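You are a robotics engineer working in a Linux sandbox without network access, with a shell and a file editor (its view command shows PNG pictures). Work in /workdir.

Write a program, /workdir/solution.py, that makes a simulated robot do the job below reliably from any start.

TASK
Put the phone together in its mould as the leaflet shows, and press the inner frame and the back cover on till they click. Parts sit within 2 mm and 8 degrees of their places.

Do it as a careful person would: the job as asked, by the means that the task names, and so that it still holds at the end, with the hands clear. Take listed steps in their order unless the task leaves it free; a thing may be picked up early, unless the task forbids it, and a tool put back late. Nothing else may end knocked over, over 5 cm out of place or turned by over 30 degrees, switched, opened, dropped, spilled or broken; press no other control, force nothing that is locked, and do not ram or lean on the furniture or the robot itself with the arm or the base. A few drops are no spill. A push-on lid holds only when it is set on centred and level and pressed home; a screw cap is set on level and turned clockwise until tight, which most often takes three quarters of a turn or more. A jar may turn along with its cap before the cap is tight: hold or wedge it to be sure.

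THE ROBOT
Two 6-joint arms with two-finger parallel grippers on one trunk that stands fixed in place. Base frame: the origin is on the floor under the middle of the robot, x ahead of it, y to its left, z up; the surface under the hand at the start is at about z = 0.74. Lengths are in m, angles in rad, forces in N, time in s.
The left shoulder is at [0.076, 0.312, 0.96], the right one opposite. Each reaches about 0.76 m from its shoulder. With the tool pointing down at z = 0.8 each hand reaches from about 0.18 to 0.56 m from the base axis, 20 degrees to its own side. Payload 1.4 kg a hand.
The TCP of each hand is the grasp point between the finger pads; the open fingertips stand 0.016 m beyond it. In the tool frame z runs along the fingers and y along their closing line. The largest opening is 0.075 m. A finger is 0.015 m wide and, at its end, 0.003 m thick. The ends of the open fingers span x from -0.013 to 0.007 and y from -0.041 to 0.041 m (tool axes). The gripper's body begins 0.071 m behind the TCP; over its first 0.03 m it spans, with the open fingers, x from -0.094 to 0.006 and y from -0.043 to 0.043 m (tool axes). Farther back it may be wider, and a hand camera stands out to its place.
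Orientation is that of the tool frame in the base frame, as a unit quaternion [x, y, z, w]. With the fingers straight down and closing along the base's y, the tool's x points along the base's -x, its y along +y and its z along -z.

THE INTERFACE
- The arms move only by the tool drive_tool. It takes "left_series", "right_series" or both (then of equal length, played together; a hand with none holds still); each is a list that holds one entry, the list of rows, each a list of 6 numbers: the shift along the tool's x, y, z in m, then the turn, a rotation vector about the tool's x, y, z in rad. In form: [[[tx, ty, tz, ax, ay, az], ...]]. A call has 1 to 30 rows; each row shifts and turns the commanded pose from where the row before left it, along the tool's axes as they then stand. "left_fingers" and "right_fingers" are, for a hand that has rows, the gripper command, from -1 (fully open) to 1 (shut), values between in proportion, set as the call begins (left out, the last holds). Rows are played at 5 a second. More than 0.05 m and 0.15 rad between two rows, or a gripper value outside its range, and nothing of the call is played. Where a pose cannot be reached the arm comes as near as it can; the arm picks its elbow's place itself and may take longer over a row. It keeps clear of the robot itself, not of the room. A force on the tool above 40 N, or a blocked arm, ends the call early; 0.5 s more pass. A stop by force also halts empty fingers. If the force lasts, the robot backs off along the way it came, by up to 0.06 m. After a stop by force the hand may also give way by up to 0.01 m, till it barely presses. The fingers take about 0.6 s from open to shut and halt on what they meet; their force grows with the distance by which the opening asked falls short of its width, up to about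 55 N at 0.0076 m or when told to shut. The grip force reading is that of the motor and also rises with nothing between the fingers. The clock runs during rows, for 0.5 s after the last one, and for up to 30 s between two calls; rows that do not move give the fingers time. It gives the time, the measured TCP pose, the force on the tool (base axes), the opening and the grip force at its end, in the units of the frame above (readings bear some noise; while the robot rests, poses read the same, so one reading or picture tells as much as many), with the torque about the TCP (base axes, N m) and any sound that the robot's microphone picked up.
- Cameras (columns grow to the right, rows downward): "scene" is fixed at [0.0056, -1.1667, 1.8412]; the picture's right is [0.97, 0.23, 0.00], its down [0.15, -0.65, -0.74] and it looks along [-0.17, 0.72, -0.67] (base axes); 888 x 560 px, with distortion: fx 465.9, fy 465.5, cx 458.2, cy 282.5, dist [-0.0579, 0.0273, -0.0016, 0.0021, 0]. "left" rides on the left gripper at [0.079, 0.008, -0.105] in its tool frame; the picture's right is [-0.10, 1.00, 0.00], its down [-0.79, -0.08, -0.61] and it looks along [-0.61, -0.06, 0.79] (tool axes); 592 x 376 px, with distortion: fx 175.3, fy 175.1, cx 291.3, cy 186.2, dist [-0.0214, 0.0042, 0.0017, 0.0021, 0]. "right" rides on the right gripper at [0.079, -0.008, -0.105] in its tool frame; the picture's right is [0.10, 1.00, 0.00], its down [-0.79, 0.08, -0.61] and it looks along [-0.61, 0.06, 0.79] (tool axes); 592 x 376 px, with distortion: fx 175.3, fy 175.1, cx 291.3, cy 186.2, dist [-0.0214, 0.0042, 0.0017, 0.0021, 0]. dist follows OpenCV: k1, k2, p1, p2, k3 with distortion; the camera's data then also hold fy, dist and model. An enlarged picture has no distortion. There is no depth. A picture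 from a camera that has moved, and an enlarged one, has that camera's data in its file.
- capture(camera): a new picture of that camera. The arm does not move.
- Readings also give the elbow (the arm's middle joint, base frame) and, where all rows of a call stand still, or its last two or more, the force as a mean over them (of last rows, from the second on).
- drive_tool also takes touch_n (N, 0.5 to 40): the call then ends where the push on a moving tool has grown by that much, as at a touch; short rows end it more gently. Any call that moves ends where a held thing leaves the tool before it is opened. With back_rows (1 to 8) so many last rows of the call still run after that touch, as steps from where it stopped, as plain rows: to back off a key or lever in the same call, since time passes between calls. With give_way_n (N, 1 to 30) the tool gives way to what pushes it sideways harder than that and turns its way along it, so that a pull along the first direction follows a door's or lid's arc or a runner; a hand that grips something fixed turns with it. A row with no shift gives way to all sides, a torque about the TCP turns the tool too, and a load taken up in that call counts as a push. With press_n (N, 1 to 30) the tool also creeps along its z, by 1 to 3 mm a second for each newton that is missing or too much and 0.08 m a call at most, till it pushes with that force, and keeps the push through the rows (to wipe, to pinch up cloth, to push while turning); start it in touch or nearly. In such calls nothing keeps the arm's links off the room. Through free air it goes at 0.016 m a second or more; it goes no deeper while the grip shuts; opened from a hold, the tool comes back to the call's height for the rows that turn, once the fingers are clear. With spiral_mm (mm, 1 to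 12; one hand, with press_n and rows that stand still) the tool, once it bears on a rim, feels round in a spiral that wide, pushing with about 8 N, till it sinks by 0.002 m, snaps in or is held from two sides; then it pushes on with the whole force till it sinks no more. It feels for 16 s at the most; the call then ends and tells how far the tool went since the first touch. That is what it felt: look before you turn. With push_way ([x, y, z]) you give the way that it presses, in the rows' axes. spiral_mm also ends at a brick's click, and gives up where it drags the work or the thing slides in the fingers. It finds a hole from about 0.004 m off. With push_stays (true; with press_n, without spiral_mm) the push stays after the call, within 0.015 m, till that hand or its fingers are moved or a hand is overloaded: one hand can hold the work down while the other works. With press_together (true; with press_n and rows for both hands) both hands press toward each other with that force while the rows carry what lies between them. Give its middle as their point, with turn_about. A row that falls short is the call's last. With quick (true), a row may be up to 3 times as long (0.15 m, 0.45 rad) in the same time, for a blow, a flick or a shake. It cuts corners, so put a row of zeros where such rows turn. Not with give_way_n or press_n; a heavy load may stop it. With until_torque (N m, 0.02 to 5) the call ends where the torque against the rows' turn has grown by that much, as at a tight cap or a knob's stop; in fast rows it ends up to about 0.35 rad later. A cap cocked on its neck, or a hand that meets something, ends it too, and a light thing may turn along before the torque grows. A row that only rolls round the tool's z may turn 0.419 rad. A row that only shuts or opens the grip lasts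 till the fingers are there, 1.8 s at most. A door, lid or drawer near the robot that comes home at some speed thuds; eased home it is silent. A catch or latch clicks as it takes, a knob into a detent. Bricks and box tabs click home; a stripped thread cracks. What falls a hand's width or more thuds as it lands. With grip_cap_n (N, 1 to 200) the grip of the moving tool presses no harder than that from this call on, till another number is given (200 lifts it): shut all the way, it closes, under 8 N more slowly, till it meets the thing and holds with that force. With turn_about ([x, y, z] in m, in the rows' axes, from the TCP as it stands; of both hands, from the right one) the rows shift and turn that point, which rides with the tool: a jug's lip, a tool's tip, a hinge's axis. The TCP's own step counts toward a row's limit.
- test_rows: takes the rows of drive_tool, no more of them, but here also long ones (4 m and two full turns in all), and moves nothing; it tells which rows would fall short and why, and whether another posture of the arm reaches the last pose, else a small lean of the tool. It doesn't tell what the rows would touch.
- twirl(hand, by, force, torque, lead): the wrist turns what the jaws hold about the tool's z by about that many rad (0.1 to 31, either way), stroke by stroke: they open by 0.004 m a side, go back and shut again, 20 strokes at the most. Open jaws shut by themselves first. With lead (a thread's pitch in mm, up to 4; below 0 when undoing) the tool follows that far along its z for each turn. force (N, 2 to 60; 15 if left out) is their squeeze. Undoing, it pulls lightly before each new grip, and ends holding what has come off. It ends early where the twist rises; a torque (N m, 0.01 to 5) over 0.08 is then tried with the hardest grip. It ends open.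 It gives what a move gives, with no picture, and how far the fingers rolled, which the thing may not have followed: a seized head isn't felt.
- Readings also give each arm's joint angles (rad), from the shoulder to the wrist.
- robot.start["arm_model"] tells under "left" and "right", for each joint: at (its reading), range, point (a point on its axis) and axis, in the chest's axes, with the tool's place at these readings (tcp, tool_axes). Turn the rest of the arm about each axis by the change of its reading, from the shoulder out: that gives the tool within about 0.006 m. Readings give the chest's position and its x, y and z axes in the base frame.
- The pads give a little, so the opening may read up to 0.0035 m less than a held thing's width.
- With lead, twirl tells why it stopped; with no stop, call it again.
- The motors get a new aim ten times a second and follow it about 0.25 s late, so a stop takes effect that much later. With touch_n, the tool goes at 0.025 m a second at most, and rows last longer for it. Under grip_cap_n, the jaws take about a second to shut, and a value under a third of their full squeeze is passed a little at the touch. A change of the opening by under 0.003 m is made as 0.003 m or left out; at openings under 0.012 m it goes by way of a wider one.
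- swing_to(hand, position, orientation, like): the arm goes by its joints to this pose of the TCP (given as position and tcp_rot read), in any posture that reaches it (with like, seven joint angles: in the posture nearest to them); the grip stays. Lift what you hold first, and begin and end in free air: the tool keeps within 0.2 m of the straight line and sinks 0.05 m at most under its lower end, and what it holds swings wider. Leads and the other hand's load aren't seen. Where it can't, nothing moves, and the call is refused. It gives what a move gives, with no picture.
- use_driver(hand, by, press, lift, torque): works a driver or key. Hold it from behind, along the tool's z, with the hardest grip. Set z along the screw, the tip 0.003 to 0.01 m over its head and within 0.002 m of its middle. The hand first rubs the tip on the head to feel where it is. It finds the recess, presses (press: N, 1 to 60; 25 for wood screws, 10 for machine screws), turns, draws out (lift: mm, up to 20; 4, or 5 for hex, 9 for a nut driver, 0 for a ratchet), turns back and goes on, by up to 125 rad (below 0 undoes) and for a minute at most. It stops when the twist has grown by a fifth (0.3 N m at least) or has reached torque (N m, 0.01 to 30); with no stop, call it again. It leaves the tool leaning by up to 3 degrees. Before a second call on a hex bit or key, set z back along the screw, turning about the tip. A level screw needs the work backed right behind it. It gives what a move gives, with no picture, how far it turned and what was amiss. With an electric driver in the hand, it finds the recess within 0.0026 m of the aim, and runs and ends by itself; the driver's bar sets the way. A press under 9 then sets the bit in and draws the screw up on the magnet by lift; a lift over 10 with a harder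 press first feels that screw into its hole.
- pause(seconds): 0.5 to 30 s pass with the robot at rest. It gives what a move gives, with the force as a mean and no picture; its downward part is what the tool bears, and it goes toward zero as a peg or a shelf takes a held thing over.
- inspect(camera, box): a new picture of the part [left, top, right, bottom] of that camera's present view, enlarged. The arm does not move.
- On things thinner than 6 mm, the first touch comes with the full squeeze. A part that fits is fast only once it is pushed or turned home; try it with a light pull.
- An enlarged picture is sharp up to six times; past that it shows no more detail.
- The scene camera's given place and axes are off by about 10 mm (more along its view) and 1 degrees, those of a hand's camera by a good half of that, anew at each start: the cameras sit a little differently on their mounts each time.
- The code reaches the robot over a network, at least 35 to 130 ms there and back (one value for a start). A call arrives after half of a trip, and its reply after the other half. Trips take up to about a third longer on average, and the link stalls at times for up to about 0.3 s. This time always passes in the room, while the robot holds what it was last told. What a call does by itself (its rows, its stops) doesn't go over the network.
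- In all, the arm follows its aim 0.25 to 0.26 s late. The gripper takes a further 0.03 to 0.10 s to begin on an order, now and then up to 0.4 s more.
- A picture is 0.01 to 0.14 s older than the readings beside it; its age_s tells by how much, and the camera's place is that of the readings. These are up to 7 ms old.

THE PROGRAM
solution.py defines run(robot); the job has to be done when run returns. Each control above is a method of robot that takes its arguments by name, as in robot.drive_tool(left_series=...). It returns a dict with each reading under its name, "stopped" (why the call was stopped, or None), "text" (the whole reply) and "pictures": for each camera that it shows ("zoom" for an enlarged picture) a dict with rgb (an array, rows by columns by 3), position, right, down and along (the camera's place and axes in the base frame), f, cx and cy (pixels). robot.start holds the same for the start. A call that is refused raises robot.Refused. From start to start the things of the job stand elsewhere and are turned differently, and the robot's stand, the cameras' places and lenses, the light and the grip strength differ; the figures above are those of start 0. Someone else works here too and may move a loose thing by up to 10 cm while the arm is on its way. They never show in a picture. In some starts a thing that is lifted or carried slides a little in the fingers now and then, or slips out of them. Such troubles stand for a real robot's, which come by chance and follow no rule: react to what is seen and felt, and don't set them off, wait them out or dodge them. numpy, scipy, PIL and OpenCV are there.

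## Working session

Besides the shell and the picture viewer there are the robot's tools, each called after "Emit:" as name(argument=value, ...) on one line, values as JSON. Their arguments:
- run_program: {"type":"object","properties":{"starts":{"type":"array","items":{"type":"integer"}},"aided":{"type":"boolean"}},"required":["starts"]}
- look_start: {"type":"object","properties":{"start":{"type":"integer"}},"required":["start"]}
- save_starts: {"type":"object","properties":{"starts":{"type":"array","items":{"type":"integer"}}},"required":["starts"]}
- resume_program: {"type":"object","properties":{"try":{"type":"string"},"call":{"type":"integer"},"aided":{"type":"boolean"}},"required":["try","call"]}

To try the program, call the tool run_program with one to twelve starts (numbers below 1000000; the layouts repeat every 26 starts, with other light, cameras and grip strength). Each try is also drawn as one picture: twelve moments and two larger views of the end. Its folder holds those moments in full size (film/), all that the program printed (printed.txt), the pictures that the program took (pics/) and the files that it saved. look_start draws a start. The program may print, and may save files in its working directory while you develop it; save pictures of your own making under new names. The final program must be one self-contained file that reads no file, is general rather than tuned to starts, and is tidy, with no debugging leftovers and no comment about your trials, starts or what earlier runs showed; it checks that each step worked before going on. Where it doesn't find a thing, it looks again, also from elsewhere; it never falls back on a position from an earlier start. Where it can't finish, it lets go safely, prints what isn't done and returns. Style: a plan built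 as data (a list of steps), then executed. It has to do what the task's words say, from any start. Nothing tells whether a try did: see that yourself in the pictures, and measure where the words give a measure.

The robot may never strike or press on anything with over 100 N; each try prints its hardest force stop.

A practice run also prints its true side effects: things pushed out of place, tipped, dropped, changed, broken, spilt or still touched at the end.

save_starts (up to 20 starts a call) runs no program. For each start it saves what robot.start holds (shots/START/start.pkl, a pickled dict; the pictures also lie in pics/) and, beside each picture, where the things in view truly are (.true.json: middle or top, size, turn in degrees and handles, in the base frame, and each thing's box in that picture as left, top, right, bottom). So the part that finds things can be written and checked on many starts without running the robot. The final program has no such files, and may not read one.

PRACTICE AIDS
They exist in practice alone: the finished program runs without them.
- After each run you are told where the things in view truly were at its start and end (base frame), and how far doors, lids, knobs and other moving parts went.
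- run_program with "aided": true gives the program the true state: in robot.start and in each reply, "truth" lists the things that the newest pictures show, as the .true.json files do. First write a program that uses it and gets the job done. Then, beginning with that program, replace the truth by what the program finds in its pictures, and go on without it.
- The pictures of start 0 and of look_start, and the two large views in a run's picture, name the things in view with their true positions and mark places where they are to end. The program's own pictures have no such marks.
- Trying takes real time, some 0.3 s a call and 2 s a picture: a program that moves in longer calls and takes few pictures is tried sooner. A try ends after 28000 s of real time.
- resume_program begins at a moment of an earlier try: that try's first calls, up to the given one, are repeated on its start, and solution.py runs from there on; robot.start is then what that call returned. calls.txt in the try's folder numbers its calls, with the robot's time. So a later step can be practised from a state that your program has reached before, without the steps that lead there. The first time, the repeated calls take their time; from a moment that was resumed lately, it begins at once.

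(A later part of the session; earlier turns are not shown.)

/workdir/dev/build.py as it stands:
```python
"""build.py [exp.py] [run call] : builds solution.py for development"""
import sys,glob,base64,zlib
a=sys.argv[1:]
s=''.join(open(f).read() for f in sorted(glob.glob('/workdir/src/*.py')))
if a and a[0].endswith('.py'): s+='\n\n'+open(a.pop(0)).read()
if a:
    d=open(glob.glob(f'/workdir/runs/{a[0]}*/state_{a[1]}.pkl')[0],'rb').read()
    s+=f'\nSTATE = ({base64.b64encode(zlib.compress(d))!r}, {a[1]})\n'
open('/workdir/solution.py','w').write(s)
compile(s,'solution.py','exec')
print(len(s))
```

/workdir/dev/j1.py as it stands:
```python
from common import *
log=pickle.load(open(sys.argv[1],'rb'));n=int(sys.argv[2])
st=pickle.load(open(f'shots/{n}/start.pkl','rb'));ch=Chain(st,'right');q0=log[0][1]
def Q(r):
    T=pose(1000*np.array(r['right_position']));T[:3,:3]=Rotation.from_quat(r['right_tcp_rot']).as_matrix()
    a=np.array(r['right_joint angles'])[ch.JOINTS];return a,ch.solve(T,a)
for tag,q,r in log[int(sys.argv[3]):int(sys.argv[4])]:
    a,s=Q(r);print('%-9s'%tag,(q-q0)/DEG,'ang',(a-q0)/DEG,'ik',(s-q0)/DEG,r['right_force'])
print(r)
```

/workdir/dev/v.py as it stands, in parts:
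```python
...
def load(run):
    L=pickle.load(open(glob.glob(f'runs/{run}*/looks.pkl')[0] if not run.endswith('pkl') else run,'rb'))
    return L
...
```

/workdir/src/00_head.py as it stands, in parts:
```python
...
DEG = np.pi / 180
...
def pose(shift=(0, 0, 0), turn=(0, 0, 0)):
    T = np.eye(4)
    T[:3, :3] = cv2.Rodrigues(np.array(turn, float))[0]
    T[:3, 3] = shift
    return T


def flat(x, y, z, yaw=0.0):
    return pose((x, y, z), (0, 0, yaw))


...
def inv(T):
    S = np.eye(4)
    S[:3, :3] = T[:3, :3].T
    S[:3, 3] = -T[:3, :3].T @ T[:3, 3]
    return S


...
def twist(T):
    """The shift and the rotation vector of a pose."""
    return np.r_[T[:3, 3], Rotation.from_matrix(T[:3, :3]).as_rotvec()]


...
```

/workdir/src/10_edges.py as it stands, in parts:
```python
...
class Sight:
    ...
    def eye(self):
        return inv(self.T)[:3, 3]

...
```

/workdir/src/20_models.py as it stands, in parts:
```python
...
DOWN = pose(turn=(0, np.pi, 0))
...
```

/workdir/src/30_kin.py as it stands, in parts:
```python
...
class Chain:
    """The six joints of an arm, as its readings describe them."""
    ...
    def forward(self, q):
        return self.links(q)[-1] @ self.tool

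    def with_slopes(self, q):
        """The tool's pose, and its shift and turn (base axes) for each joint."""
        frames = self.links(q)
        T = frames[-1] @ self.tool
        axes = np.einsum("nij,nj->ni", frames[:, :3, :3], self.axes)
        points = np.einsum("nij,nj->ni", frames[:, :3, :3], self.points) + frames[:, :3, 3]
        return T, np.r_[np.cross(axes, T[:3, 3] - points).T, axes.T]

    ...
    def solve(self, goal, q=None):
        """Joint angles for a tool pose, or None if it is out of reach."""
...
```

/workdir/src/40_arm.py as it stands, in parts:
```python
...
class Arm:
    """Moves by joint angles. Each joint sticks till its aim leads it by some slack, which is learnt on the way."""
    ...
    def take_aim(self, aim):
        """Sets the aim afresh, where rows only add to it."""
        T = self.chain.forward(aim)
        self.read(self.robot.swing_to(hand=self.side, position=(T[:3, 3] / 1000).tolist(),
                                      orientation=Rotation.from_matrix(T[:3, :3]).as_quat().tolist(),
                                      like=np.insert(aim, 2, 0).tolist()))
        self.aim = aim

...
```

```bash
cd /workdir; python3 dev/j1.py runs/012_start5/ex.pkl 5 0 95 | cut -c1-200
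```

```text
go        [0. 0. 0. 0. 0. 0.] ang [-0.32 -0.7   0.47  0.7  -0.5  -0.44] ik [-0.33 -0.82  0.61  0.58 -0.56 -0.45] [-7.9, -3.6, 1.0]
dither    [1.  2.  1.4 1.6 1.2 1. ] ang [0.77 1.08 1.1  0.99 0.82 0.65] ik [0.74 1.1  1.07 1.06 0.79 0.65] [-0.2, -0.4, 2.2]
dither    [-0.8  -1.6  -1.12 -1.28 -0.96 -0.8 ] ang [-0.55 -0.53 -0.61 -0.61 -0.61 -0.61] ik [-0.57 -0.46 -0.7  -0.52 -0.59 -0.56] [0.1, 0.1, -2.4]
dither    [0.65 1.3  0.91 1.04 0.78 0.65] ang [0.48 0.39 0.59 0.47 0.53 0.54] ik [0.48 0.42 0.64 0.49 0.5  0.6 ] [-4.2, -3.2, 1.7]
dither    [-0.55 -1.1  -0.77 -0.88 -0.66 -0.55] ang [-0.2   0.22 -0.39 -0.21 -0.27 -0.32] ik [-0.15  0.15 -0.36 -0.3  -0.26 -0.38] [-2.6, -0.2, -3.8]
dither    [0.45 0.9  0.63 0.72 0.54 0.45] ang [0.2  0.22 0.07 0.3  0.19 0.08] ik [0.14 0.16 0.2  0.26 0.21 0.03] [4.2, 0.7, 0.4]
dither    [-0.35 -0.7  -0.49 -0.56 -0.42 -0.35] ang [-0.2   0.1   0.02 -0.1  -0.1  -0.21] ik [-0.27  0.07  0.09 -0.2  -0.1  -0.16] [5.1, 3.9, -2.5]
dither    [0.25 0.5  0.35 0.4  0.3  0.25] ang [ 0.08  0.22  0.07  0.3   0.13 -0.15] ik [ 0.13  0.23  0.02  0.31  0.1  -0.1 ] [-3.1, -3.1, -0.1]
dither    [0. 0. 0. 0. 0. 0.] ang [ 0.08  0.22  0.07  0.19  0.02 -0.15] ik [ 0.04  0.13  0.14  0.13  0.05 -0.07] [-1.7, -1.8, -1.1]
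set 0     [0.26 0.   0.   0.   0.   0.  ] ang [ 0.08  0.22  0.02  0.19  0.02 -0.04] ik [0.13 0.19 0.03 0.2  0.05 0.02] [-1.6, -1.7, -1.1]
wait 0    [0.26 0.   0.   0.   0.   0.  ] ang [ 0.08  0.22  0.02  0.19  0.02 -0.04] ik [ 0.15  0.22 -0.08  0.27  0.05  0.03] [-1.3, -1.1, -0.5]
set 0     [0.36 0.   0.   0.   0.   0.  ] ang [ 0.2   0.22  0.02  0.13  0.02 -0.04] ik [ 0.16  0.27 -0.13  0.28  0.05  0.05] [-1.1, -2.1, -0.9]
wait 0    [0.36 0.   0.   0.   0.   0.  ] ang [ 0.2   0.22  0.02  0.13  0.02 -0.04] ik [ 0.21  0.17 -0.05  0.18  0.1  -0.02] [-0.6, -1.2, -0.7]
set 0     [0.47 0.   0.   0.   0.   0.  ] ang [ 0.2   0.22 -0.1   0.3  -0.1  -0.04] ik [ 0.21  0.24 -0.06  0.28 -0.1  -0.14] [-6.2, -3.1, -0.1]
wait 0    [0.47 0.   0.   0.   0.   0.  ] ang [ 0.25  0.22 -0.1   0.19  0.02 -0.04] ik [ 0.26  0.22 -0.12  0.16  0.   -0.08] [-1.7, -1.3, -1.6]
set 0     [0.57 0.   0.   0.   0.   0.  ] ang [ 0.25  0.22 -0.1   0.19  0.02 -0.04] ik [ 0.26  0.22 -0.12  0.16  0.   -0.08] [-2.0, -1.3, -0.7]
wait 0    [0.57 0.   0.   0.   0.   0.  ] ang [ 0.25  0.22 -0.21  0.19  0.02 -0.04] ik [ 0.3   0.26 -0.23  0.23  0.   -0.04] [-1.5, -1.6, -1.1]
set 0     [0.08 0.   0.   0.   0.   0.  ] ang [-0.03  0.1  -0.1   0.13  0.02 -0.04] ik [-0.06  0.09 -0.06  0.07 -0.05 -0.06] [4.4, 1.4, -0.4]
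wait 0    [0.08 0.   0.   0.   0.   0.  ] ang [ 0.08  0.22 -0.21  0.19  0.02 -0.04] ik [ 0.04  0.09 -0.06  0.12  0.05 -0.07] [-0.6, 0.1, -0.3]
set 0     [-0.03  0.    0.    0.    0.    0.  ] ang [-0.03  0.22 -0.21  0.19  0.02 -0.04] ik [-0.    0.17 -0.16  0.25  0.   -0.12] [-1.2, 0.0, -1.3]
wait 0    [-0.03  0.    0.    0.    0.    0.  ] ang [-0.03  0.22 -0.21  0.19  0.02 -0.04] ik [ 0.02  0.11 -0.11  0.16  0.05 -0.09] [-1.2, -0.7, -0.7]
set 0     [-0.13  0.    0.    0.    0.    0.  ] ang [-0.03  0.22 -0.21  0.13  0.02 -0.04] ik [-0.05  0.16 -0.17  0.16  0.05 -0.05] [-0.2, 0.2, -0.5]
wait 0    [-0.13  0.    0.    0.    0.    0.  ] ang [-0.03  0.22 -0.21  0.13  0.02 -0.04] ik [-0.07  0.16 -0.19  0.19  0.05 -0.07] [-1.5, -0.3, 0.1]
set 0     [-0.24  0.    0.    0.    0.    0.  ] ang [-0.03  0.22 -0.21  0.13  0.02 -0.04] ik [-0.07  0.16 -0.19  0.19  0.05 -0.07] [-0.1, -0.3, 0.1]
wait 0    [-0.24  0.    0.    0.    0.    0.  ] ang [-0.15  0.22 -0.21  0.13  0.02 -0.04] ik [-0.12  0.13 -0.15  0.12 -0.05 -0.12] [-0.1, 0.3, -0.8]
back      [0. 0. 0. 0. 0. 0.] ang [-0.03  0.22 -0.21  0.13  0.02 -0.04] ik [-0.08  0.14 -0.16  0.13 -0.05 -0.08] [-0.1, -0.2, -0.5]
set 1     [0.   0.67 0.   0.   0.   0.  ] ang [-0.03  0.22 -0.21  0.02  0.02 -0.04] ik [-0.06  0.19 -0.13  0.04 -0.05 -0.06] [-0.4, 0.6, 1.7]
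wait 1    [0.   0.67 0.   0.   0.   0.  ] ang [-0.03  0.22 -0.21  0.02  0.02 -0.04] ik [-0.09  0.14 -0.01 -0.02 -0.05 -0.09] [0.0, -0.3, 0.3]
set 1     [0.   0.94 0.   0.   0.   0.  ] ang [ 0.08  0.28 -0.21  0.02  0.02 -0.04] ik [ 0.03  0.23 -0.12  0.04  0.05 -0.08] [0.0, 0.2, 2.0]
wait 1    [0.   0.94 0.   0.   0.   0.  ] ang [ 0.08  0.28 -0.1   0.13  0.02 -0.04] ik [ 0.01  0.24 -0.03  0.05  0.   -0.11] [-3.1, -1.7, 0.6]
set 1     [0.   1.21 0.   0.   0.   0.  ] ang [-0.15  0.68 -0.1   0.3   0.02 -0.15] ik [-0.12  0.76 -0.14  0.25 -0.05 -0.12] [-9.5, -3.5, 0.4]
wait 1    [0.   1.21 0.   0.   0.   0.  ] ang [-0.03  0.79 -0.21  0.19  0.02 -0.04] ik [-0.01  0.8  -0.23  0.2   0.   -0.01] [-4.3, -1.8, -0.2]
set 1     [0.   1.48 0.   0.   0.   0.  ] ang [-0.03  0.68 -0.21  0.13  0.02 -0.04] ik [-0.01  0.78 -0.2   0.09  0.05 -0.01] [-1.9, -0.7, 1.8]
wait 1    [0.   1.48 0.   0.   0.   0.  ] ang [-0.03  0.79 -0.1   0.13  0.02 -0.04] ik [ 0.01  0.74 -0.09  0.01  0.05  0.01] [-1.9, 0.3, 0.7]
set 1     [0.   0.34 0.   0.   0.   0.  ] ang [ 0.08  0.68 -0.21  0.02  0.13 -0.04] ik [ 0.13  0.68 -0.12  0.01  0.1   0.02] [4.2, 1.3, -0.7]
wait 1    [0.   0.34 0.   0.   0.   0.  ] ang [ 0.08  0.68 -0.21  0.13  0.02 -0.04] ik [ 0.08  0.71 -0.15  0.11  0.05 -0.03] [1.8, 1.1, -0.5]
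set 1     [0.   0.07 0.   0.   0.   0.  ] ang [ 0.08  0.68 -0.21  0.19  0.02 -0.04] ik [ 0.1   0.64 -0.07  0.09  0.05 -0.01] [-2.0, -1.3, -1.1]
wait 1    [0.   0.07 0.   0.   0.   0.  ] ang [ 0.08  0.68 -0.21  0.19  0.13 -0.04] ik [ 0.06  0.67 -0.17  0.11 -0.05 -0.05] [-0.5, -0.6, -1.4]
set 1     [ 0.  -0.2  0.   0.   0.   0. ] ang [-0.15  0.62 -0.21  0.3   0.02 -0.15] ik [-0.08  0.54 -0.1   0.17 -0.05 -0.08] [1.6, 1.6, -3.0]
wait 1    [ 0.  -0.2  0.   0.   0.   0. ] ang [-0.03  0.62 -0.27  0.19  0.02 -0.04] ik [-0.02  0.6  -0.19  0.11  0.   -0.02] [0.7, 0.7, -2.1]
set 1     [ 0.   -0.47  0.    0.    0.    0.  ] ang [ 0.08  0.62 -0.27  0.13  0.02 -0.04] ik [ 0.07  0.62 -0.35  0.24  0.   -0.05] [3.0, 2.5, -1.8]
wait 1    [ 0.   -0.47  0.    0.    0.    0.  ] ang [-0.03  0.51 -0.27  0.13  0.02 -0.04] ik [ 0.06  0.53 -0.27  0.15  0.05 -0.05] [4.5, 1.8, -1.4]
back      [0. 0. 0. 0. 0. 0.] ang [-0.15  0.51 -0.21  0.13  0.02 -0.04] ik [-0.05  0.59 -0.29  0.12  0.05 -0.05] [3.2, 2.4, -1.0]
set 2     [0.   0.   0.04 0.   0.   0.  ] ang [-0.03  0.51 -0.21  0.13  0.02 -0.04] ik [ 0.03  0.57 -0.29  0.13  0.05  0.03] [2.5, 2.0, 0.3]
wait 2    [0.   0.   0.04 0.   0.   0.  ] ang [-0.03  0.51 -0.21  0.13  0.02 -0.04] ik [ 0.02  0.54 -0.24  0.11  0.05  0.02] [2.4, 1.2, -0.5]
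set 2     [0.   0.   0.19 0.   0.   0.  ] ang [-0.03  0.51 -0.1   0.02  0.02 -0.04] ik [-0.    0.41 -0.08  0.07  0.05 -0.  ] [4.6, 1.6, -0.1]
wait 2    [0.   0.   0.19 0.   0.   0.  ] ang [-0.03  0.51 -0.1   0.13  0.02 -0.04] ik [0.   0.36 0.04 0.01 0.05 0.  ] [3.9, 1.4, -0.7]
set 2     [0.   0.   0.34 0.   0.   0.  ] ang [-0.03  0.51 -0.1   0.19  0.02 -0.04] ik [0.04 0.41 0.08 0.08 0.1  0.04] [-0.2, 0.6, -0.7]
wait 2    [0.   0.   0.34 0.   0.   0.  ] ang [-0.03  0.51 -0.1   0.19  0.02 -0.04] ik [ 0.04  0.43 -0.01  0.14  0.1   0.04] [-0.8, 0.5, -0.9]
set 2     [0.   0.   0.49 0.   0.   0.  ] ang [-0.03  0.39 -0.1   0.13  0.02 -0.04] ik [-0.02  0.41 -0.05  0.05  0.05 -0.02] [5.4, 3.0, -0.3]
wait 2    [0.   0.   0.49 0.   0.   0.  ] ang [-0.03  0.39  0.02  0.13  0.02 -0.04] ik [-0.02  0.43 -0.    0.09  0.   -0.02] [2.5, 1.4, 1.2]
set 2     [ 0.    0.   -0.23  0.    0.    0.  ] ang [-0.03  0.39 -0.1   0.13  0.02 -0.04] ik [-0.01  0.36  0.06 -0.01  0.05 -0.01] [-0.9, -0.4, -1.7]
wait 2    [ 0.    0.   -0.23  0.    0.    0.  ] ang [-0.03  0.39 -0.1   0.13  0.02 -0.04] ik [ 0.    0.39 -0.05  0.06  0.05  0.  ] [1.5, 1.3, -1.7]
set 2     [ 0.    0.   -0.38  0.    0.    0.  ] ang [-0.03  0.39 -0.1   0.13  0.02 -0.04] ik [ 0.03  0.36 -0.01  0.06  0.05  0.03] [-0.1, -0.6, -1.1]
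wait 2    [ 0.    0.   -0.38  0.    0.    0.  ] ang [-0.03  0.39 -0.1   0.13  0.02 -0.04] ik [ 0.05  0.42 -0.17  0.15  0.05 -0.07] [0.4, 0.8, -2.3]
set 2     [ 0.    0.   -0.53  0.    0.    0.  ] ang [-0.03  0.39 -0.27  0.19  0.02 -0.04] ik [ 0.02  0.39 -0.32  0.23  0.1   0.02] [-1.9, -0.7, -1.0]
wait 2    [ 0.    0.   -0.53  0.    0.    0.  ] ang [-0.03  0.39 -0.27  0.13  0.02 -0.04] ik [-0.02  0.41 -0.43  0.27  0.   -0.02] [-1.9, -0.6, -1.3]
set 2     [ 0.    0.   -0.68  0.    0.    0.  ] ang [-0.03  0.39 -0.67  0.3   0.02 -0.04] ik [-0.06  0.45 -0.78  0.32  0.   -0.06] [-7.2, -3.0, -0.6]
wait 2    [ 0.    0.   -0.68  0.    0.    0.  ] ang [-0.03  0.39 -0.79  0.19  0.02 -0.04] ik [-0.03  0.35 -0.79  0.19 -0.   -0.03] [-1.2, -0.4, 0.1]
back      [0. 0. 0. 0. 0. 0.] ang [-0.03  0.39 -0.1   0.13  0.02 -0.04] ik [-0.02  0.4  -0.16  0.27  0.   -0.02] [-1.2, -0.6, -0.6]
set 3     [0.   0.   0.   0.48 0.   0.  ] ang [ 0.08  0.28  0.02  0.19  0.02 -0.04] ik [ 0.07  0.33  0.02  0.17  0.   -0.04] [4.7, 2.3, -0.8]
wait 3    [0.   0.   0.   0.48 0.   0.  ] ang [-0.03  0.39  0.02  0.19  0.02 -0.04] ik [ 0.02  0.37 -0.06  0.25  0.1   0.02] [0.2, -0.6, -0.8]
set 3     [0.   0.   0.   0.69 0.   0.  ] ang [-0.03  0.28  0.02  0.19  0.02 -0.04] ik [-0.02  0.32  0.    0.19  0.   -0.02] [2.7, 2.0, -0.6]
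wait 3    [0.   0.   0.   0.69 0.   0.  ] ang [-0.03  0.28  0.02  0.19  0.02 -0.04] ik [0.01 0.29 0.05 0.17 0.   0.01] [2.2, 0.0, -0.6]
set 3     [0.  0.  0.  0.9 0.  0. ] ang [-0.15  0.28  0.02  0.47 -0.1  -0.15] ik [-0.13  0.34  0.02  0.41  0.   -0.02] [-2.6, -0.2, -0.3]
wait 3    [0.  0.  0.  0.9 0.  0. ] ang [-0.15  0.28  0.02  0.42  0.02 -0.04] ik [-0.07  0.3   0.03  0.34  0.05  0.04] [0.6, 1.0, -1.1]
set 3     [0.   0.   0.   1.11 0.   0.  ] ang [-0.15  0.28  0.02  0.42  0.02 -0.04] ik [-0.08  0.32 -0.01  0.35  0.05  0.04] [3.1, 1.2, -0.2]
wait 3    [0.   0.   0.   1.11 0.   0.  ] ang [-0.15  0.28  0.02  0.42  0.02 -0.04] ik [-0.09  0.27  0.09  0.31  0.05  0.02] [2.1, 1.7, -0.9]
set 3     [0.   0.   0.   0.07 0.   0.  ] ang [-0.15  0.28  0.02  0.19 -0.1  -0.04] ik [-0.12  0.28  0.03  0.21  0.   -0.  ] [4.7, 3.9, -0.6]
wait 3    [0.   0.   0.   0.07 0.   0.  ] ang [-0.03  0.28  0.02  0.19  0.02 -0.04] ik [0.01 0.27 0.08 0.16 0.   0.01] [0.6, 0.5, -0.1]
set 3     [ 0.    0.    0.   -0.14  0.    0.  ] ang [-0.03  0.28  0.02  0.3   0.02 -0.04] ik [-0.03  0.25  0.13  0.14  0.   -0.03] [-0.3, 0.1, -1.2]
wait 3    [ 0.    0.    0.   -0.14  0.    0.  ] ang [-0.03  0.28  0.02  0.19  0.02 -0.04] ik [-0.03  0.27  0.03  0.21  0.   -0.03] [-0.1, -0.4, -0.8]
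set 3     [ 0.    0.    0.   -0.35  0.    0.  ] ang [-0.03  0.22  0.02 -0.21  0.02 -0.04] ik [ 0.02  0.22  0.05 -0.22  0.1   0.02] [3.0, 0.9, 0.1]
wait 3    [ 0.    0.    0.   -0.35  0.    0.  ] ang [-0.03  0.22  0.02 -0.21  0.02 -0.04] ik [ 0.01  0.28 -0.02 -0.1   0.05  0.01] [2.3, 1.3, -0.1]
set 3     [ 0.    0.    0.   -0.56  0.    0.  ] ang [-0.03  0.28  0.02 -0.1   0.02 -0.04] ik [-0.04  0.25  0.05 -0.15  0.05 -0.04] [-2.6, -0.8, -0.2]
wait 3    [ 0.    0.    0.   -0.56  0.    0.  ] ang [-0.03  0.22  0.02 -0.21  0.02 -0.04] ik [ 0.02  0.21  0.04 -0.2   0.1   0.02] [-0.6, -0.4, -0.7]
back      [0. 0. 0. 0. 0. 0.] ang [-0.03  0.22  0.02  0.02  0.02 -0.04] ik [-0.04  0.23  0.06 -0.03  0.   -0.04] [-1.4, -1.3, -0.8]
set 4     [0.   0.   0.   0.   0.29 0.  ] ang [-0.03  0.22  0.02 -0.1   0.13 -0.04] ik [-0.01  0.23  0.02 -0.09  0.05 -0.01] [0.2, -0.4, -1.3]
wait 4    [0.   0.   0.   0.   0.29 0.  ] ang [-0.03  0.22  0.02 -0.1   0.13 -0.04] ik [-0.02  0.24 -0.02 -0.06  0.05 -0.02] [0.1, 0.1, -1.2]
set 4     [0.   0.   0.   0.   0.46 0.  ] ang [-0.15  0.22  0.02 -0.1   0.13 -0.04] ik [-0.07  0.19 -0.   -0.14  0.1  -0.06] [1.8, 0.2, -0.3]
wait 4    [0.   0.   0.   0.   0.46 0.  ] ang [-0.15  0.22  0.02 -0.1   0.13 -0.04] ik [-0.07  0.17  0.04 -0.16  0.1  -0.07] [1.0, 0.5, 0.1]
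set 4     [0.   0.   0.   0.   0.62 0.  ] ang [-0.03  0.22  0.02 -0.1   0.42 -0.04] ik [-0.01  0.16  0.06 -0.17  0.36 -0.01] [1.1, 0.2, 0.1]
wait 4    [0.   0.   0.   0.   0.62 0.  ] ang [-0.03  0.22  0.02 -0.1   0.42 -0.04] ik [-0.01  0.15  0.05 -0.15  0.36 -0.01] [0.8, -0.6, -0.4]
set 4     [0.   0.   0.   0.   0.79 0.  ] ang [-0.03  0.22  0.02 -0.1   0.42 -0.04] ik [-0.03  0.11  0.11 -0.18  0.36 -0.03] [0.0, 1.1, -0.7]
wait 4    [0.   0.   0.   0.   0.79 0.  ] ang [-0.03  0.22  0.02 -0.1   0.42 -0.04] ik [-0.03  0.11  0.11 -0.18  0.36 -0.03] [0.9, 1.2, 0.0]
set 4     [0.   0.   0.   0.   0.14 0.  ] ang [ 0.08  0.22  0.02  0.02  0.3  -0.04] ik [ 0.06  0.17  0.04 -0.06  0.31 -0.06] [-1.4, -0.9, -0.5]
wait 4    [0.   0.   0.   0.   0.14 0.  ] ang [ 0.08  0.22 -0.1  -0.1   0.3  -0.04] ik [ 0.1   0.19 -0.06 -0.08  0.36 -0.02] [-0.8, -0.1, -0.8]
set 4     [ 0.    0.    0.    0.   -0.02  0.  ] ang [-0.03  0.22  0.02 -0.1   0.19 -0.04] ik [-0.02  0.14 -0.   -0.19  0.15 -0.02] [1.3, 0.1, 0.4]
wait 4    [ 0.    0.    0.    0.   -0.02  0.  ] ang [-0.03  0.22  0.02 -0.1   0.19 -0.04] ik [-0.01  0.12  0.03 -0.2   0.15 -0.01] [1.2, -0.4, -0.2]
set 4     [ 0.    0.    0.    0.   -0.19  0.  ] ang [-0.03  0.22  0.02 -0.1   0.19 -0.04] ik [-0.03  0.21 -0.11 -0.05  0.1  -0.03] [0.7, 0.3, -0.5]
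wait 4    [ 0.    0.    0.    0.   -0.19  0.  ] ang [-0.03  0.22  0.02 -0.1   0.19 -0.04] ik [-0.02  0.13 -0.01 -0.17  0.15 -0.02] [0.9, 0.0, 0.1]
set 4     [ 0.    0.    0.    0.   -0.35  0.  ] ang [-0.03  0.22  0.02 -0.1   0.13 -0.04] ik [-0.02  0.13 -0.01 -0.17  0.15 -0.02] [0.0, 0.4, -0.2]
wait 4    [ 0.    0.    0.    0.   -0.35  0.  ] ang [-0.03  0.22  0.02 -0.1   0.13 -0.04] ik [-0.02  0.13 -0.01 -0.17  0.15 -0.02] [0.4, -0.6, -0.3]
back      [0. 0. 0. 0. 0. 0.] ang [-0.03  0.22  0.02 -0.1   0.13 -0.04] ik [-0.02  0.13 -0.01 -0.17  0.15 -0.02] [0.1, 0.7, -0.2]
go        [  7.28  20.66 -37.67   5.01   7.87   6.45] ang [  6.84  19.47 -36.6    4.08   7.52   5.75] ik [  6.91  19.45 -36.49   4.09   7.52   5.83] [-12.8, -9.0, -1.5]
{'stopped': None, 'time_s': 266.3, 'left_position': [0.2873, 0.4206, 0.9649], 'left_tcp_rot': [-0.002, 1.0, 0.007, -0.007], 'left_force': [0.4, 0.2, -0.6], 'left_moment': [-0.02, 0.01, -0.01], 'left_g
```

```bash
cd /workdir; for r in 010_start5 011_start5 013_start8; do echo == $r; sed -n '/^def run/,$p' runs/$r/solution.py; done; python3 - <<'E'
import pickle
s=pickle.load(open('shots/5/start.pkl','rb'))
print({k:v for k,v in s['pictures']['right'].items() if k!='rgb'})
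print(s['arm_model']['right'])
E
```

```text
== 010_start5
def run(robot):
    y=Y(robot,'right');M=np.array([393,-15,755.]);log=[]
    T=flat(400,-100,835)@DOWN;q0=y.ch.solve(T)
    def note(tag,r,q=q0):
        log.append((tag,q,{k:v for k,v in r.items() if k not in('pictures',)},time.time(),{n:{k:v for k,v in c.items() if k!='rgb'} for n,c in r.get('pictures',{}).items()}))
    note('go',y.path([T],still=1))
    for i in range(12): note('pause',robot.pause(seconds=0.5))
    for i in range(4): note('pause3',robot.pause(seconds=3))
    for i in range(6): note('zero',y.path([],still=1))
    for i in range(6):
        T=flat(0,0.1,0)@T;note('tiny',y.path([T],still=0),y.ch.solve(T));note('pause',robot.pause(seconds=0.5))
    for i in range(8):
        T=flat(0,2,0)@T;note('2mm',y.path([T],still=0),y.ch.solve(T))
        for k in range(3): note('pause',robot.pause(seconds=0.5),y.ch.solve(T))
    for d in [(0,0,0),(1,0,0),(1,0,0),(1,0,0),(0,1,0),(0,1,0),(0,0,-1),(0,0,-1),(0,0,-1),(0,0,10),(20,0,0),(0,0,-10),(0,-20,0)]:
        T=flat(*d)@T
        try: note('swing',robot.swing_to(hand='right',position=list(T[:3,3]/1000),orientation=list(Rotation.from_matrix(T[:3,:3]).as_quat())),y.ch.solve(T))
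        except robot.Refused as e: print(e)
        note('pause',robot.pause(seconds=0.5),y.ch.solve(T))
    y.cmd=T
    note('zero',y.path([],still=1),y.ch.solve(T))
    pickle.dump(log,open('ex.pkl','wb'))
== 011_start5
def run(robot):
    y=Y(robot,'right');log=[]
    T=flat(400,-100,835)@DOWN;q0=y.ch.solve(T);E=np.eye(6)*DEG
    def go(tag,qs,still=0,**k):
        r=y.path([y.ch.forward(q) for q in qs],still=still,**k)
        log.append((tag,qs[-1].copy(),{k:v for k,v in r.items() if k not in('pictures','text')}))
    go('go',[q0],1)
    for j in (0,5,4):
        for d in [1,2,3,2,1,0,-1,0]: go(f'fast{j}',[q0+d*E[j]])
    last=0
    for d in [1,2,3,2,1,0,-1,0]:
        go('slow0',[q0+(last+(d-last)*k/8)*E[0] for k in range(1,9)]);last=d
    for f in (0,-1,0.5,-1): go('finger',[q0],2,right_fingers=f)
    for j in (1,2,3):
        for d in list(np.arange(0,3.01,.15))+list(np.arange(2.85,-1.5,-.15)): go(f'stair{j}',[q0+d*E[j]])
        go('back',[q0])
    for j in (1,2,3):
        for A in (.6,.9,1.2,1.5,1.8,2.1,2.5):
            for s in (1,1,-1,-1): go(f'pulse{j} {s*A}',[q0+s*A*E[j],q0])
    pickle.dump(log,open('ex.pkl','wb'))
== 013_start8
def run(robot):
    y=Y(robot,'right');log=[];E=np.eye(6)*DEG
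    def rec(tag,q,r): log.append((tag,q.copy(),{k:v for k,v in r.items() if k not in('pictures','text')}))
    def go(tag,q,n=1):
        a=log[-1][1] if log else q
        rec(tag,q,y.path([y.ch.forward(a+(q-a)*(k+1)/n) for k in range(n)],still=0))
    def sw(tag,q):
        T=y.ch.forward(q);y.cmd=T
        rec(tag,q,robot.swing_to(hand='right',position=list(T[:3,3]/1000),orientation=list(Rotation.from_matrix(T[:3,:3]).as_quat())))
    T=flat(480,-20,835,-0.0)@pose(turn=(0,-.25,0))@DOWN
    q0=y.ch.solve(T);go('go',q0)
    tri=[1,2,3,4,3,2,1,0,-1,-2,-1,0]
    for name,mv in(('row',go),('swing',sw),('slow',lambda t,q:go(t,q,6))):
        for d in tri: mv(name+' J1',q0+.15*d*E[0])
        for d in tri: mv(name+' J6',q0+.5*d*E[5])
        for d in tri+tri: mv(name+' J3',q0+.2*d*E[2])
        for d in tri: mv(name+' J2',q0+.4*d*E[1])
    pickle.dump(log,open('ex.pkl','wb'))
{'position': array([ 0.2666, -0.199 ,  1.0695]), 'right': array([-0.0978,  0.9951,  0.0146]), 'down': array([0.7814, 0.0677, 0.6203]), 'along': array([ 0.6163,  0.0722, -0.7842]), 'f': 175.3, 'cx': 291.3, 'cy': 186.2, 'fy': 175.1, 'dist': array([-0.0214,  0.0042,  0.0017,  0.0021,  0.    ]), 'model': 'radial', 'age_s': 0.027}
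{'at': [0.31573, 0.28117, 0.0, 1.55771, 1.2891, 1.55823, 0.31468], 'range': [[-2.58309, 3.01942], [-1.53589, 2.05949], [0.0, 0.0], [0.03491, 3.05433], [-1.53589, 1.53589], [0.03491, 3.10669], [-2.05949, 2.05949]], 'point': [[0.06, -0.3, -0.0409], [0.079, -0.2938, 0.0], [0.079, -0.2938, 0.0], [0.1486, -0.271, 0.2536], [0.3883, -0.1927, 0.2466], [0.4268, -0.1802, 0.1731], [0.3896, -0.1919, 0.1373]], 'axis': [[0.0, 0.0, 1.0], [-0.3105, 0.9506, 0.0], [0.0, 0.0, 0.0], [-0.3105, 0.9506, 0.0], [-0.3105, 0.9506, 0.0], [-0.9505, -0.3105, -0.0136], [0.0091, 0.0161, -0.9998]], 'slides': [False, False, False, False, False, False, False], 'tcp': [0.3468, -0.1898, 0.0059], 'tool_axes': [[-1.0, -0.0011, -0.0091], [-0.0013, 0.9999, 0.0161], [0.0091, 0.0161, -0.9998]]}
```

```bash
cd /workdir; grep -n "settle failed\|PICK\|TROUBLE" runs/020_start18/log.txt | head -50
```

```text
18:PICK logic board left spot [5.00 -0.50 1.80 0.00 0.00 0.00] roll/pitch [ 0. -0.] cost 2.60 cpu 0.35 c 28
20:TROUBLE the logic board is not where it was c 49
23:PICK charging board left spot [-6.50 -0.60 1.80 0.00 0.00 0.00] roll/pitch [ 0. -0.] cost 2.60 cpu 0.36 c 51
29:TROUBLE the fingers did not shut on the charging board c 71
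31:PICK large camera left spot [0.00 0.00 0.67 0.00 0.00 0.00] roll/pitch [  0. -12.] cost 4.04 cpu 0.48 c 73
33:TROUBLE the large camera is not where it was c 91
36:PICK small camera left spot [0.00 0.00 0.62 0.00 0.00 90.00] roll/pitch [  0. -21.] cost 5.20 cpu 1.17 c 93
38:  settle failed 19.00 14 [-2.22 1.91 -6.41 0.25 0.50 -0.27]
39:TROUBLE the mat was not made out c 114
42:PICK earpiece left spot [-2.55 0.00 0.70 0.00 0.00 0.00] roll/pitch [ 0. -3.] cost 4.83 cpu 0.47 c 116
44:  settle failed 19.30 14 [-5.20 -3.32 -9.17 -0.82 0.86 -0.02]
46:  settle failed 18.40 14 [-1.05 -1.79 -4.93 -1.01 -0.44 -0.00]
48:  settle failed 19.30 14 [-2.63 -2.81 -5.66 -0.56 0.63 0.28]
50:  settle failed 17.50 14 [-4.19 -1.27 -7.16 0.15 1.57 0.06]
52:TROUBLE the left arm was stopped: stopped in row 3 (left hand): the force on the tool passed its limit at 40 N (the readings are from after the stop); the commanded pose is now the measured one c 199
54:PICK selfie camera left spot [0.00 0.00 0.48 0.00 0.00 0.00] roll/pitch [  0. -15.] cost 4.40 cpu 0.63 c 201
56:  settle failed 17.90 14 [-0.16 1.34 0.38 0.62 0.25 0.02]
58:  settle failed 18.80 14 [0.31 -0.96 -0.73 -0.08 -0.00 -0.11]
60:  settle failed 17.30 14 [0.17 -1.28 -0.47 -0.32 -0.44 -0.09]
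61:TROUBLE the selfie camera is not where it was c 255
64:PICK motor left spot [0.00 0.00 0.70 0.00 0.00 0.00] roll/pitch [ 0. -0.] cost 2.60 cpu 0.38 c 257
67:  settle failed 16.90 14 [-1.33 1.44 1.00 0.15 -0.23 0.02]
68:TROUBLE the motor is not where it was c 284
71:PICK loudspeaker left spot [9.60 0.00 0.70 0.00 0.00 0.00] roll/pitch [ 0. -0.] cost 5.00 cpu 0.35 c 286
94:PICK battery left spot [0.00 0.00 0.70 0.00 0.00 90.00] roll/pitch [  0. -21.] cost 6.12 cpu 3.08 c 347
96:  settle failed 17.00 14 [-1.38 -0.45 1.43 0.39 0.11 -0.14]
97:TROUBLE the mat was not made out c 367
100:PICK inner frame left spot [0.00 0.00 0.50 0.00 0.00 0.00] roll/pitch [ 2. -0.] cost 3.97 cpu 1.26 c 368
103:  settle failed 17.90 14 [-0.60 -0.04 -1.51 0.03 0.87 0.65]
105:  settle failed 17.90 14 [0.78 -3.08 -6.90 -1.07 0.14 0.01]
107:  settle failed 17.40 14 [0.10 2.19 0.04 0.44 -0.88 -0.15]
108:TROUBLE the inner frame is not where it was c 428
111:PICK back cover left spot [-60.00 0.00 -1.20 0.00 0.00 0.00] roll/pitch [  4. -36.] cost 18.99 cpu 8.97 c 429
112:TROUBLE the mat was not made out c 432
114:TROUBLE the left arm was stopped: stopped in row 3 (left hand): the force on the tool passed its limit at 40 N (the readings are from after the stop); the commanded pose is now the measured one c 434
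```

```bash
cd /workdir; cat dev/common.py; cat > dev/j3.py <<'E'
from common import *
def bestq(ch,r,h):
    a=np.array(r[h+'_joint angles'])[ch.JOINTS];R=Rotation.from_quat(r[h+'_tcp_rot']).as_matrix();p=1000*np.array(r[h+'_position'])
    T,J=ch.with_slopes(a)
    m=np.r_[p-T[:3,3],cv2.Rodrigues(R@T[:3,:3].T)[0].ravel()]
    w=np.r_[[1/.04]*3,[1/.0007]*3]
    d=np.linalg.lstsq(np.r_[J*w[:,None],np.eye(6)/.0007],np.r_[m*w,np.zeros(6)],rcond=None)[0]
    return a+d,m
if __name__=='__main__':
    log=pickle.load(open(sys.argv[1],'rb'));n=int(sys.argv[2])
    st=pickle.load(open(f'shots/{n}/start.pkl','rb'));ch=Chain(st,'right');q0=log[0][1]
    import itertools
    M=np.array([bestq(ch,r,'right')[1] for _,_,r in log]);print('fk miss',M.mean(0)*[1,1,1,57,57,57],M.std(0)*[1,1,1,57,57,57])
    for tag,g in itertools.groupby(log,key=lambda x:x[0].split()[0]):
        g=list(g)
        if tag[:5] in('stair','pulse'):
            j=int(tag[5]);Q=np.array([bestq(ch,r,'right')[0]-q0 for _,_,r in g])/DEG
            print(tag,'aim',np.array([(q-q0)[j]/DEG if tag[0]=='s' else float(t.split()[1]) for t,q,r in g]));print(' q',Q[:,j]);print(' sd others',Q.std(0))
E
python3 dev/j3.py runs/011_start5/ex.pkl 5
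```

```text
import glob,pickle,sys,time,os
os.chdir('/workdir')
import numpy as np
np.set_printoptions(precision=2,suppress=True,linewidth=220)
def source(upto=89): return ''.join(open(f).read() for f in sorted(glob.glob('/workdir/src/*.py')) if int(f.split('/')[-1][:2])<=upto)
exec(compile(source(),'src','exec'),globals())
def read_cam(c): return from_axes([c['right'],c['down'],c['along']],1000*np.array(c['position']))
def loadex(path,pre=''):
    V={}
    log,mv=pickle.load(open(path,'rb'))
    for tag,P,r in log:
        c=r['pictures']['zoom'];c['reply']={k:v for k,v in r.items() if k not in('pictures','text')}
        V.setdefault(pre+tag,[]).append(c)
    return V
def draw(p,model,T,solids=(),col=(255,0,0),im=None,k=2):
    if im is None: im=cv2.resize(p.rgb.astype(np.uint8),None,fx=k,fy=k,interpolation=cv2.INTER_CUBIC)
    P=carry(T,model.seen_from(inv(T)[:3,3]));P=P[~hidden(P,np.zeros(3),solids)&p.shows(P)]
    for u in p.project(P):
        cv2.circle(im,tuple(np.rint(((u+.5)*k-.5)*16).astype(int).tolist()),14,col,-1,cv2.LINE_AA,4)
    return im
def sheet(ims,out,cols=3):
    h=max(i.shape[0] for i in ims);w=max(i.shape[1] for i in ims);W=np.zeros((h*((len(ims)+cols-1)//cols),w*cols,3),np.uint8)
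    for k,i in enumerate(ims): W[k//cols*h:k//cols*h+i.shape[0],k%cols*w:k%cols*w+i.shape[1]]=np.nan_to_num(i).clip(0,255)
    cv2.imwrite(out,W[...,::-1])
D6=np.array([1,1,1,1/DEG,1/DEG,1/DEG])
fk miss [-0.17  0.19 -0.06  0.01  0.   -0.02] [0.27 0.27 0.25 0.06 0.07 0.07]
stair1 aim [ 0.    0.15  0.3   0.45  0.6   0.75  0.9   1.05  1.2   1.35  1.5   1.65  1.8   1.95  2.1   2.25  2.4   2.55  2.7   2.85  3.    2.85  2.7   2.55  2.4   2.25  2.1   1.95  1.8   1.65  1.5   1.35  1.2   1.05  0.9   0.75
  0.6   0.45  0.3   0.15  0.   -0.15 -0.3  -0.45 -0.6  -0.75 -0.9  -1.05 -1.2  -1.35]
 q [-0.26 -0.26 -0.24 -0.05 -0.04 -0.02 -0.05  0.1   0.27  0.27  0.42  0.95  0.97  1.12  1.16  1.42  1.41  1.49  1.52  2.14  2.11  2.16  2.11  2.09  2.05  2.07  2.07  2.06  2.06  2.07  2.06  2.01  2.    1.99  2.    2.01
  1.68  1.69  1.68  1.22  1.14  1.07  1.08  0.58  0.53  0.54  0.55  0.32  0.32 -0.24]
 sd others [0.05 0.84 0.18 0.12 0.04 0.04]
stair2 aim [ 0.    0.15  0.3   0.45  0.6   0.75  0.9   1.05  1.2   1.35  1.5   1.65  1.8   1.95  2.1   2.25  2.4   2.55  2.7   2.85  3.    2.85  2.7   2.55  2.4   2.25  2.1   1.95  1.8   1.65  1.5   1.35  1.2   1.05  0.9   0.75
  0.6   0.45  0.3   0.15  0.   -0.15 -0.3  -0.45 -0.6  -0.75 -0.9  -1.05 -1.2  -1.35]
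 q [-0.28 -0.19  0.03  0.27  0.47  0.5   0.62  0.71  1.11  1.12  1.43  1.5   1.62  1.62  2.18  2.2   2.36  2.61  2.59  2.68  3.21  3.22  3.19  2.86  2.82  2.7   2.49  2.5   2.13  2.1   1.93  1.92  1.37  1.35  1.16  1.17
  1.    0.98  0.62  0.59  0.4   0.39  0.39 -0.07 -0.12 -0.13 -0.18 -0.57 -0.63 -0.64]
 sd others [0.07 0.03 1.12 0.11 0.06 0.04]
stair3 aim [ 0.    0.15  0.3   0.45  0.6   0.75  0.9   1.05  1.2   1.35  1.5   1.65  1.8   1.95  2.1   2.25  2.4   2.55  2.7   2.85  3.    2.85  2.7   2.55  2.4   2.25  2.1   1.95  1.8   1.65  1.5   1.35  1.2   1.05  0.9   0.75
  0.6   0.45  0.3   0.15  0.   -0.15 -0.3  -0.45 -0.6  -0.75 -0.9  -1.05 -1.2  -1.35]
 q [-0.16 -0.11 -0.14 -0.22  0.2   0.12  0.09  0.59  0.53  0.52  1.    0.89  0.88  1.33  1.41  1.42  1.42  1.43  1.98  1.99  1.98  2.    1.98  2.    1.89  1.96  2.    1.81  1.81  1.95  1.54  1.53  1.54  1.25  1.26  1.
  1.07  0.83  0.91  0.55  0.59  0.49  0.19  0.18 -0.2  -0.21 -0.6  -0.6  -0.6  -0.6 ]
 sd others [0.05 0.02 0.18 0.84 0.04 0.03]
pulse1 aim [ 0.6  0.6 -0.6 -0.6  0.9  0.9 -0.9 -0.9  1.2  1.2 -1.2 -1.2  1.5  1.5 -1.5 -1.5  1.8  1.8 -1.8 -1.8  2.1  2.1 -2.1 -2.1  2.5  2.5 -2.5 -2.5]
 q [-0.19 -0.21 -0.22 -0.18 -0.21 -0.16 -0.17 -0.11 -0.19  0.07 -0.02 -0.05  0.07  0.08 -0.41 -0.43  0.02  0.19 -0.24 -0.34  0.62  0.59 -0.7  -0.73  0.97  1.05 -0.6  -0.79]
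 sd others [0.08 0.44 0.12 0.2  0.05 0.05]
pulse2 aim [ 0.6  0.6 -0.6 -0.6  0.9  0.9 -0.9 -0.9  1.2  1.2 -1.2 -1.2  1.5  1.5 -1.5 -1.5  1.8  1.8 -1.8 -1.8  2.1  2.1 -2.1 -2.1  2.5  2.5 -2.5 -2.5]
 q [ 0.42  0.42  0.29  0.33  0.49  0.49  0.1   0.05  0.2   0.44  0.02 -0.03  0.8   0.68  0.11  0.01  0.91  0.73 -0.3  -0.28  0.73  0.65 -0.18 -0.09  0.31  0.37  0.04 -0.03]
 sd others [0.09 0.13 0.33 0.15 0.05 0.04]
pulse3 aim [ 0.6  0.6 -0.6 -0.6  0.9  0.9 -0.9 -0.9  1.2  1.2 -1.2 -1.2  1.5  1.5 -1.5 -1.5  1.8  1.8 -1.8 -1.8  2.1  2.1 -2.1 -2.1  2.5  2.5 -2.5 -2.5]
 q [-0.03  0.01 -0.2  -0.2   0.09  0.08 -0.23 -0.53 -0.32  0.03 -0.66 -0.62  0.08  0.27 -0.42 -0.41  0.13  0.17 -0.58 -0.67 -0.11  0.41 -0.75 -0.78  0.01  0.31 -0.44 -0.78]
 sd others [0.06 0.03 0.07 0.35 0.05 0.03]
```

```bash
cd /workdir; cat > exp/e2.py <<'E'
def plain_run(robot):
    rng = np.random.default_rng(1)
    arms = [Arm(robot, s, np.eye(4)) for s in ("right", "left")]
    log = []
    for a in arms:
        a.take_aim(a.q)

    def play(tag, seqs, **info):
        series = {}
        for a, aims in zip(arms, seqs):
            Ts = [a.chain.forward(q) for q in [a.aim] + list(aims)]
            series[a.side + "_series"] = [[(twist(inv(x) @ y) / (1000, 1000, 1000, 1, 1, 1)).tolist() for x, y in zip(Ts, Ts[1:])]]
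            a.aim = aims[-1]
        r = robot.drive_tool(**series)
        log.append((tag, np.array(seqs), info, {k: v for k, v in r.items() if k not in ("pictures", "text")}))

    try:
        for (r, pitch) in ((340, 0), (440, 0), (520, 12)):
            q0 = []
            for a in arms:
                s = np.sign(a.chain.points[0, 1])
                q0.append(a.chain.solve(flat(60 + r * np.cos(.2), s * (300 - r * np.sin(.2)), 830, -s * 0.2) @ pose(turn=(0, -pitch * DEG, 0)) @ DOWN))
            play("go", [np.linspace(a.aim, q, 16)[1:] for a, q in zip(arms, q0)], q0=q0)
            slack = np.array([0.35, 0.9, 0.6, 0.6, 0.45, 0.4]) * DEG
            for rep in range(6):
                for amp, n, hold, rest in [(1, 1, 1, 0), (1, 3, 1, 0), (1, 8, 1, 0), (2.5, 3, 1, 0), (2.5, 8, 1, 0), (1, 3, 1, 1), (1, 3, 4, 0), (1, 16, 1, 0)]:
                    way = np.array([1, 1, 1, -1, 1, 1])
                    seqs = []
                    for a, q in zip(arms, q0):
                        goal = q + rng.uniform(-.3, .3, 6) * DEG
                        back, end = goal - way * (slack + amp * DEG), goal + way * slack
                        seqs.append(list(np.linspace(a.aim, back, 4)[1:]) + [back] * 2 + list(np.linspace(back, end, n + 1)[1:]) + [end] * hold + [goal] * rest)
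                    play("try", seqs, amp=amp, n=n, hold=hold, rest=rest, r=r, end=end)
                    if rep < 2:
                        rr = robot.pause(seconds=2)
                        log.append(("pause", None, {}, {k: v for k, v in rr.items() if k not in ("pictures", "text")}))
    finally:
        pickle.dump((log, {k: v for k, v in robot.start.items() if k != "pictures"}), open("ex.pkl", "wb"))
E
python3 dev/build.py exp/e2.py
```

```text
80016
```

Emit:
run_program(starts=[18,5])

```text
start 18: the program ran to its end; ended at 565 s after 197 calls; force stops 0; side effects: none; picture: runs/021_start18/film.png
truly, at the start (base frame, m): green logic board middle [0.438, -0.015, 0.752], turned -87.0 degrees; yellow charging board middle [0.438, 0.275, 0.752], turned -94.0 degrees; large rear camera middle [0.498, -0.005, 0.753], turned -84.0 degrees; small rear camera middle [0.498, -0.065, 0.753], turned -92.0 degrees; earpiece middle [0.413, -0.07, 0.752], turned -94.0 degrees; loudspeaker middle [0.438, 0.335, 0.752], turned -84.0 degrees; slim battery middle [0.601, 0.135, 0.752], turned -87.0 degrees; dark blue inner frame middle [0.598, 0.283, 0.752], turned -90.0 degrees; orange back cover middle [0.598, -0.013, 0.752], turned -90.0 degrees; stripped phone chassis middle [0.493, 0.135, 0.755], turned -90.0 degrees; aluminium phone mould middle [0.493, 0.135, 0.753], turned -90.0 degrees; blue parts mat middle [0.513, 0.135, 0.745], turned -90.0 degrees
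truly, at the end (base frame, m): green logic board middle [0.438, -0.015, 0.752], turned -87.0 degrees; yellow charging board middle [0.438, 0.275, 0.752], turned -94.0 degrees; large rear camera middle [0.498, -0.005, 0.753], turned -84.0 degrees; small rear camera middle [0.498, -0.065, 0.753], turned -92.0 degrees; tiny selfie camera middle [0.453, -0.07, 0.752], turned -87.0 degrees; earpiece middle [0.413, -0.07, 0.752], turned -94.0 degrees; loudspeaker middle [0.438, 0.335, 0.752], turned -84.0 degrees; slim battery middle [0.601, 0.135, 0.752], turned -87.0 degrees; dark blue inner frame middle [0.598, 0.283, 0.752], turned -90.0 degrees; orange back cover middle [0.598, -0.013, 0.752], turned -90.0 degrees; blue parts mat middle [0.513, 0.135, 0.745], turned -90.0 degrees; stripped phone chassis middle [0.493, 0.135, 0.755], turned -90.0 degrees; aluminium phone mould middle [0.493, 0.135, 0.753], turned -90.0 degrees; phone leaflet middle [0.795, 0.129, 0.873], turned -89.0 degrees; red phone middle [0.701, -0.51, 0.807], turned -90.0 degrees; blue phone middle [0.701, -0.588, 0.807], turned -90.0 degrees

start 5: the program ran to its end; ended at 566 s after 197 calls; force stops 0; side effects: none; picture: runs/021_start5/film.png
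truly, at the start (base frame, m): green logic board middle [0.338, -0.165, 0.752], turned -87.0 degrees; yellow charging board middle [0.338, 0.125, 0.752], turned -94.0 degrees; large rear camera middle [0.398, -0.155, 0.753], turned -84.0 degrees; small rear camera middle [0.398, -0.215, 0.753], turned -92.0 degrees; tiny selfie camera middle [0.353, -0.22, 0.752], turned -87.0 degrees; earpiece middle [0.313, -0.22, 0.752], turned -94.0 degrees; loudspeaker middle [0.338, 0.185, 0.752], turned -84.0 degrees; vibration motor middle [0.398, 0.125, 0.752], turned -92.0 degrees; slim battery middle [0.501, -0.015, 0.752], turned -87.0 degrees; dark blue inner frame middle [0.498, 0.133, 0.752], turned -90.0 degrees; orange back cover middle [0.498, -0.163, 0.752], turned -90.0 degrees; stripped phone chassis middle [0.393, -0.015, 0.755], turned -90.0 degrees; aluminium phone mould middle [0.393, -0.015, 0.753], turned -90.0 degrees; blue parts mat middle [0.413, -0.015, 0.745], turned -90.0 degrees; phone leaflet middle [0.673, 0.044, 0.873], turned -91.0 degrees
truly, at the end (base frame, m): green logic board middle [0.338, -0.165, 0.752], turned -87.0 degrees; yellow charging board middle [0.338, 0.125, 0.752], turned -94.0 degrees; large rear camera middle [0.398, -0.155, 0.753], turned -84.0 degrees; small rear camera middle [0.398, -0.215, 0.753], turned -92.0 degrees; tiny selfie camera middle [0.353, -0.22, 0.752], turned -87.0 degrees; loudspeaker middle [0.338, 0.185, 0.752], turned -84.0 degrees; vibration motor middle [0.398, 0.125, 0.752], turned -92.0 degrees; slim battery middle [0.501, -0.015, 0.752], turned -87.0 degrees; dark blue inner frame middle [0.498, 0.133, 0.752], turned -90.0 degrees; orange back cover middle [0.498, -0.163, 0.752], turned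 -90.0 degrees; phone leaflet middle [0.673, 0.044, 0.873], turned -91.0 degrees; blue parts mat middle [0.413, -0.015, 0.745], turned -90.0 degrees; stripped phone chassis middle [0.393, -0.015, 0.755], turned -90.0 degrees; aluminium phone mould middle [0.393, -0.015, 0.753], turned -90.0 degrees
```

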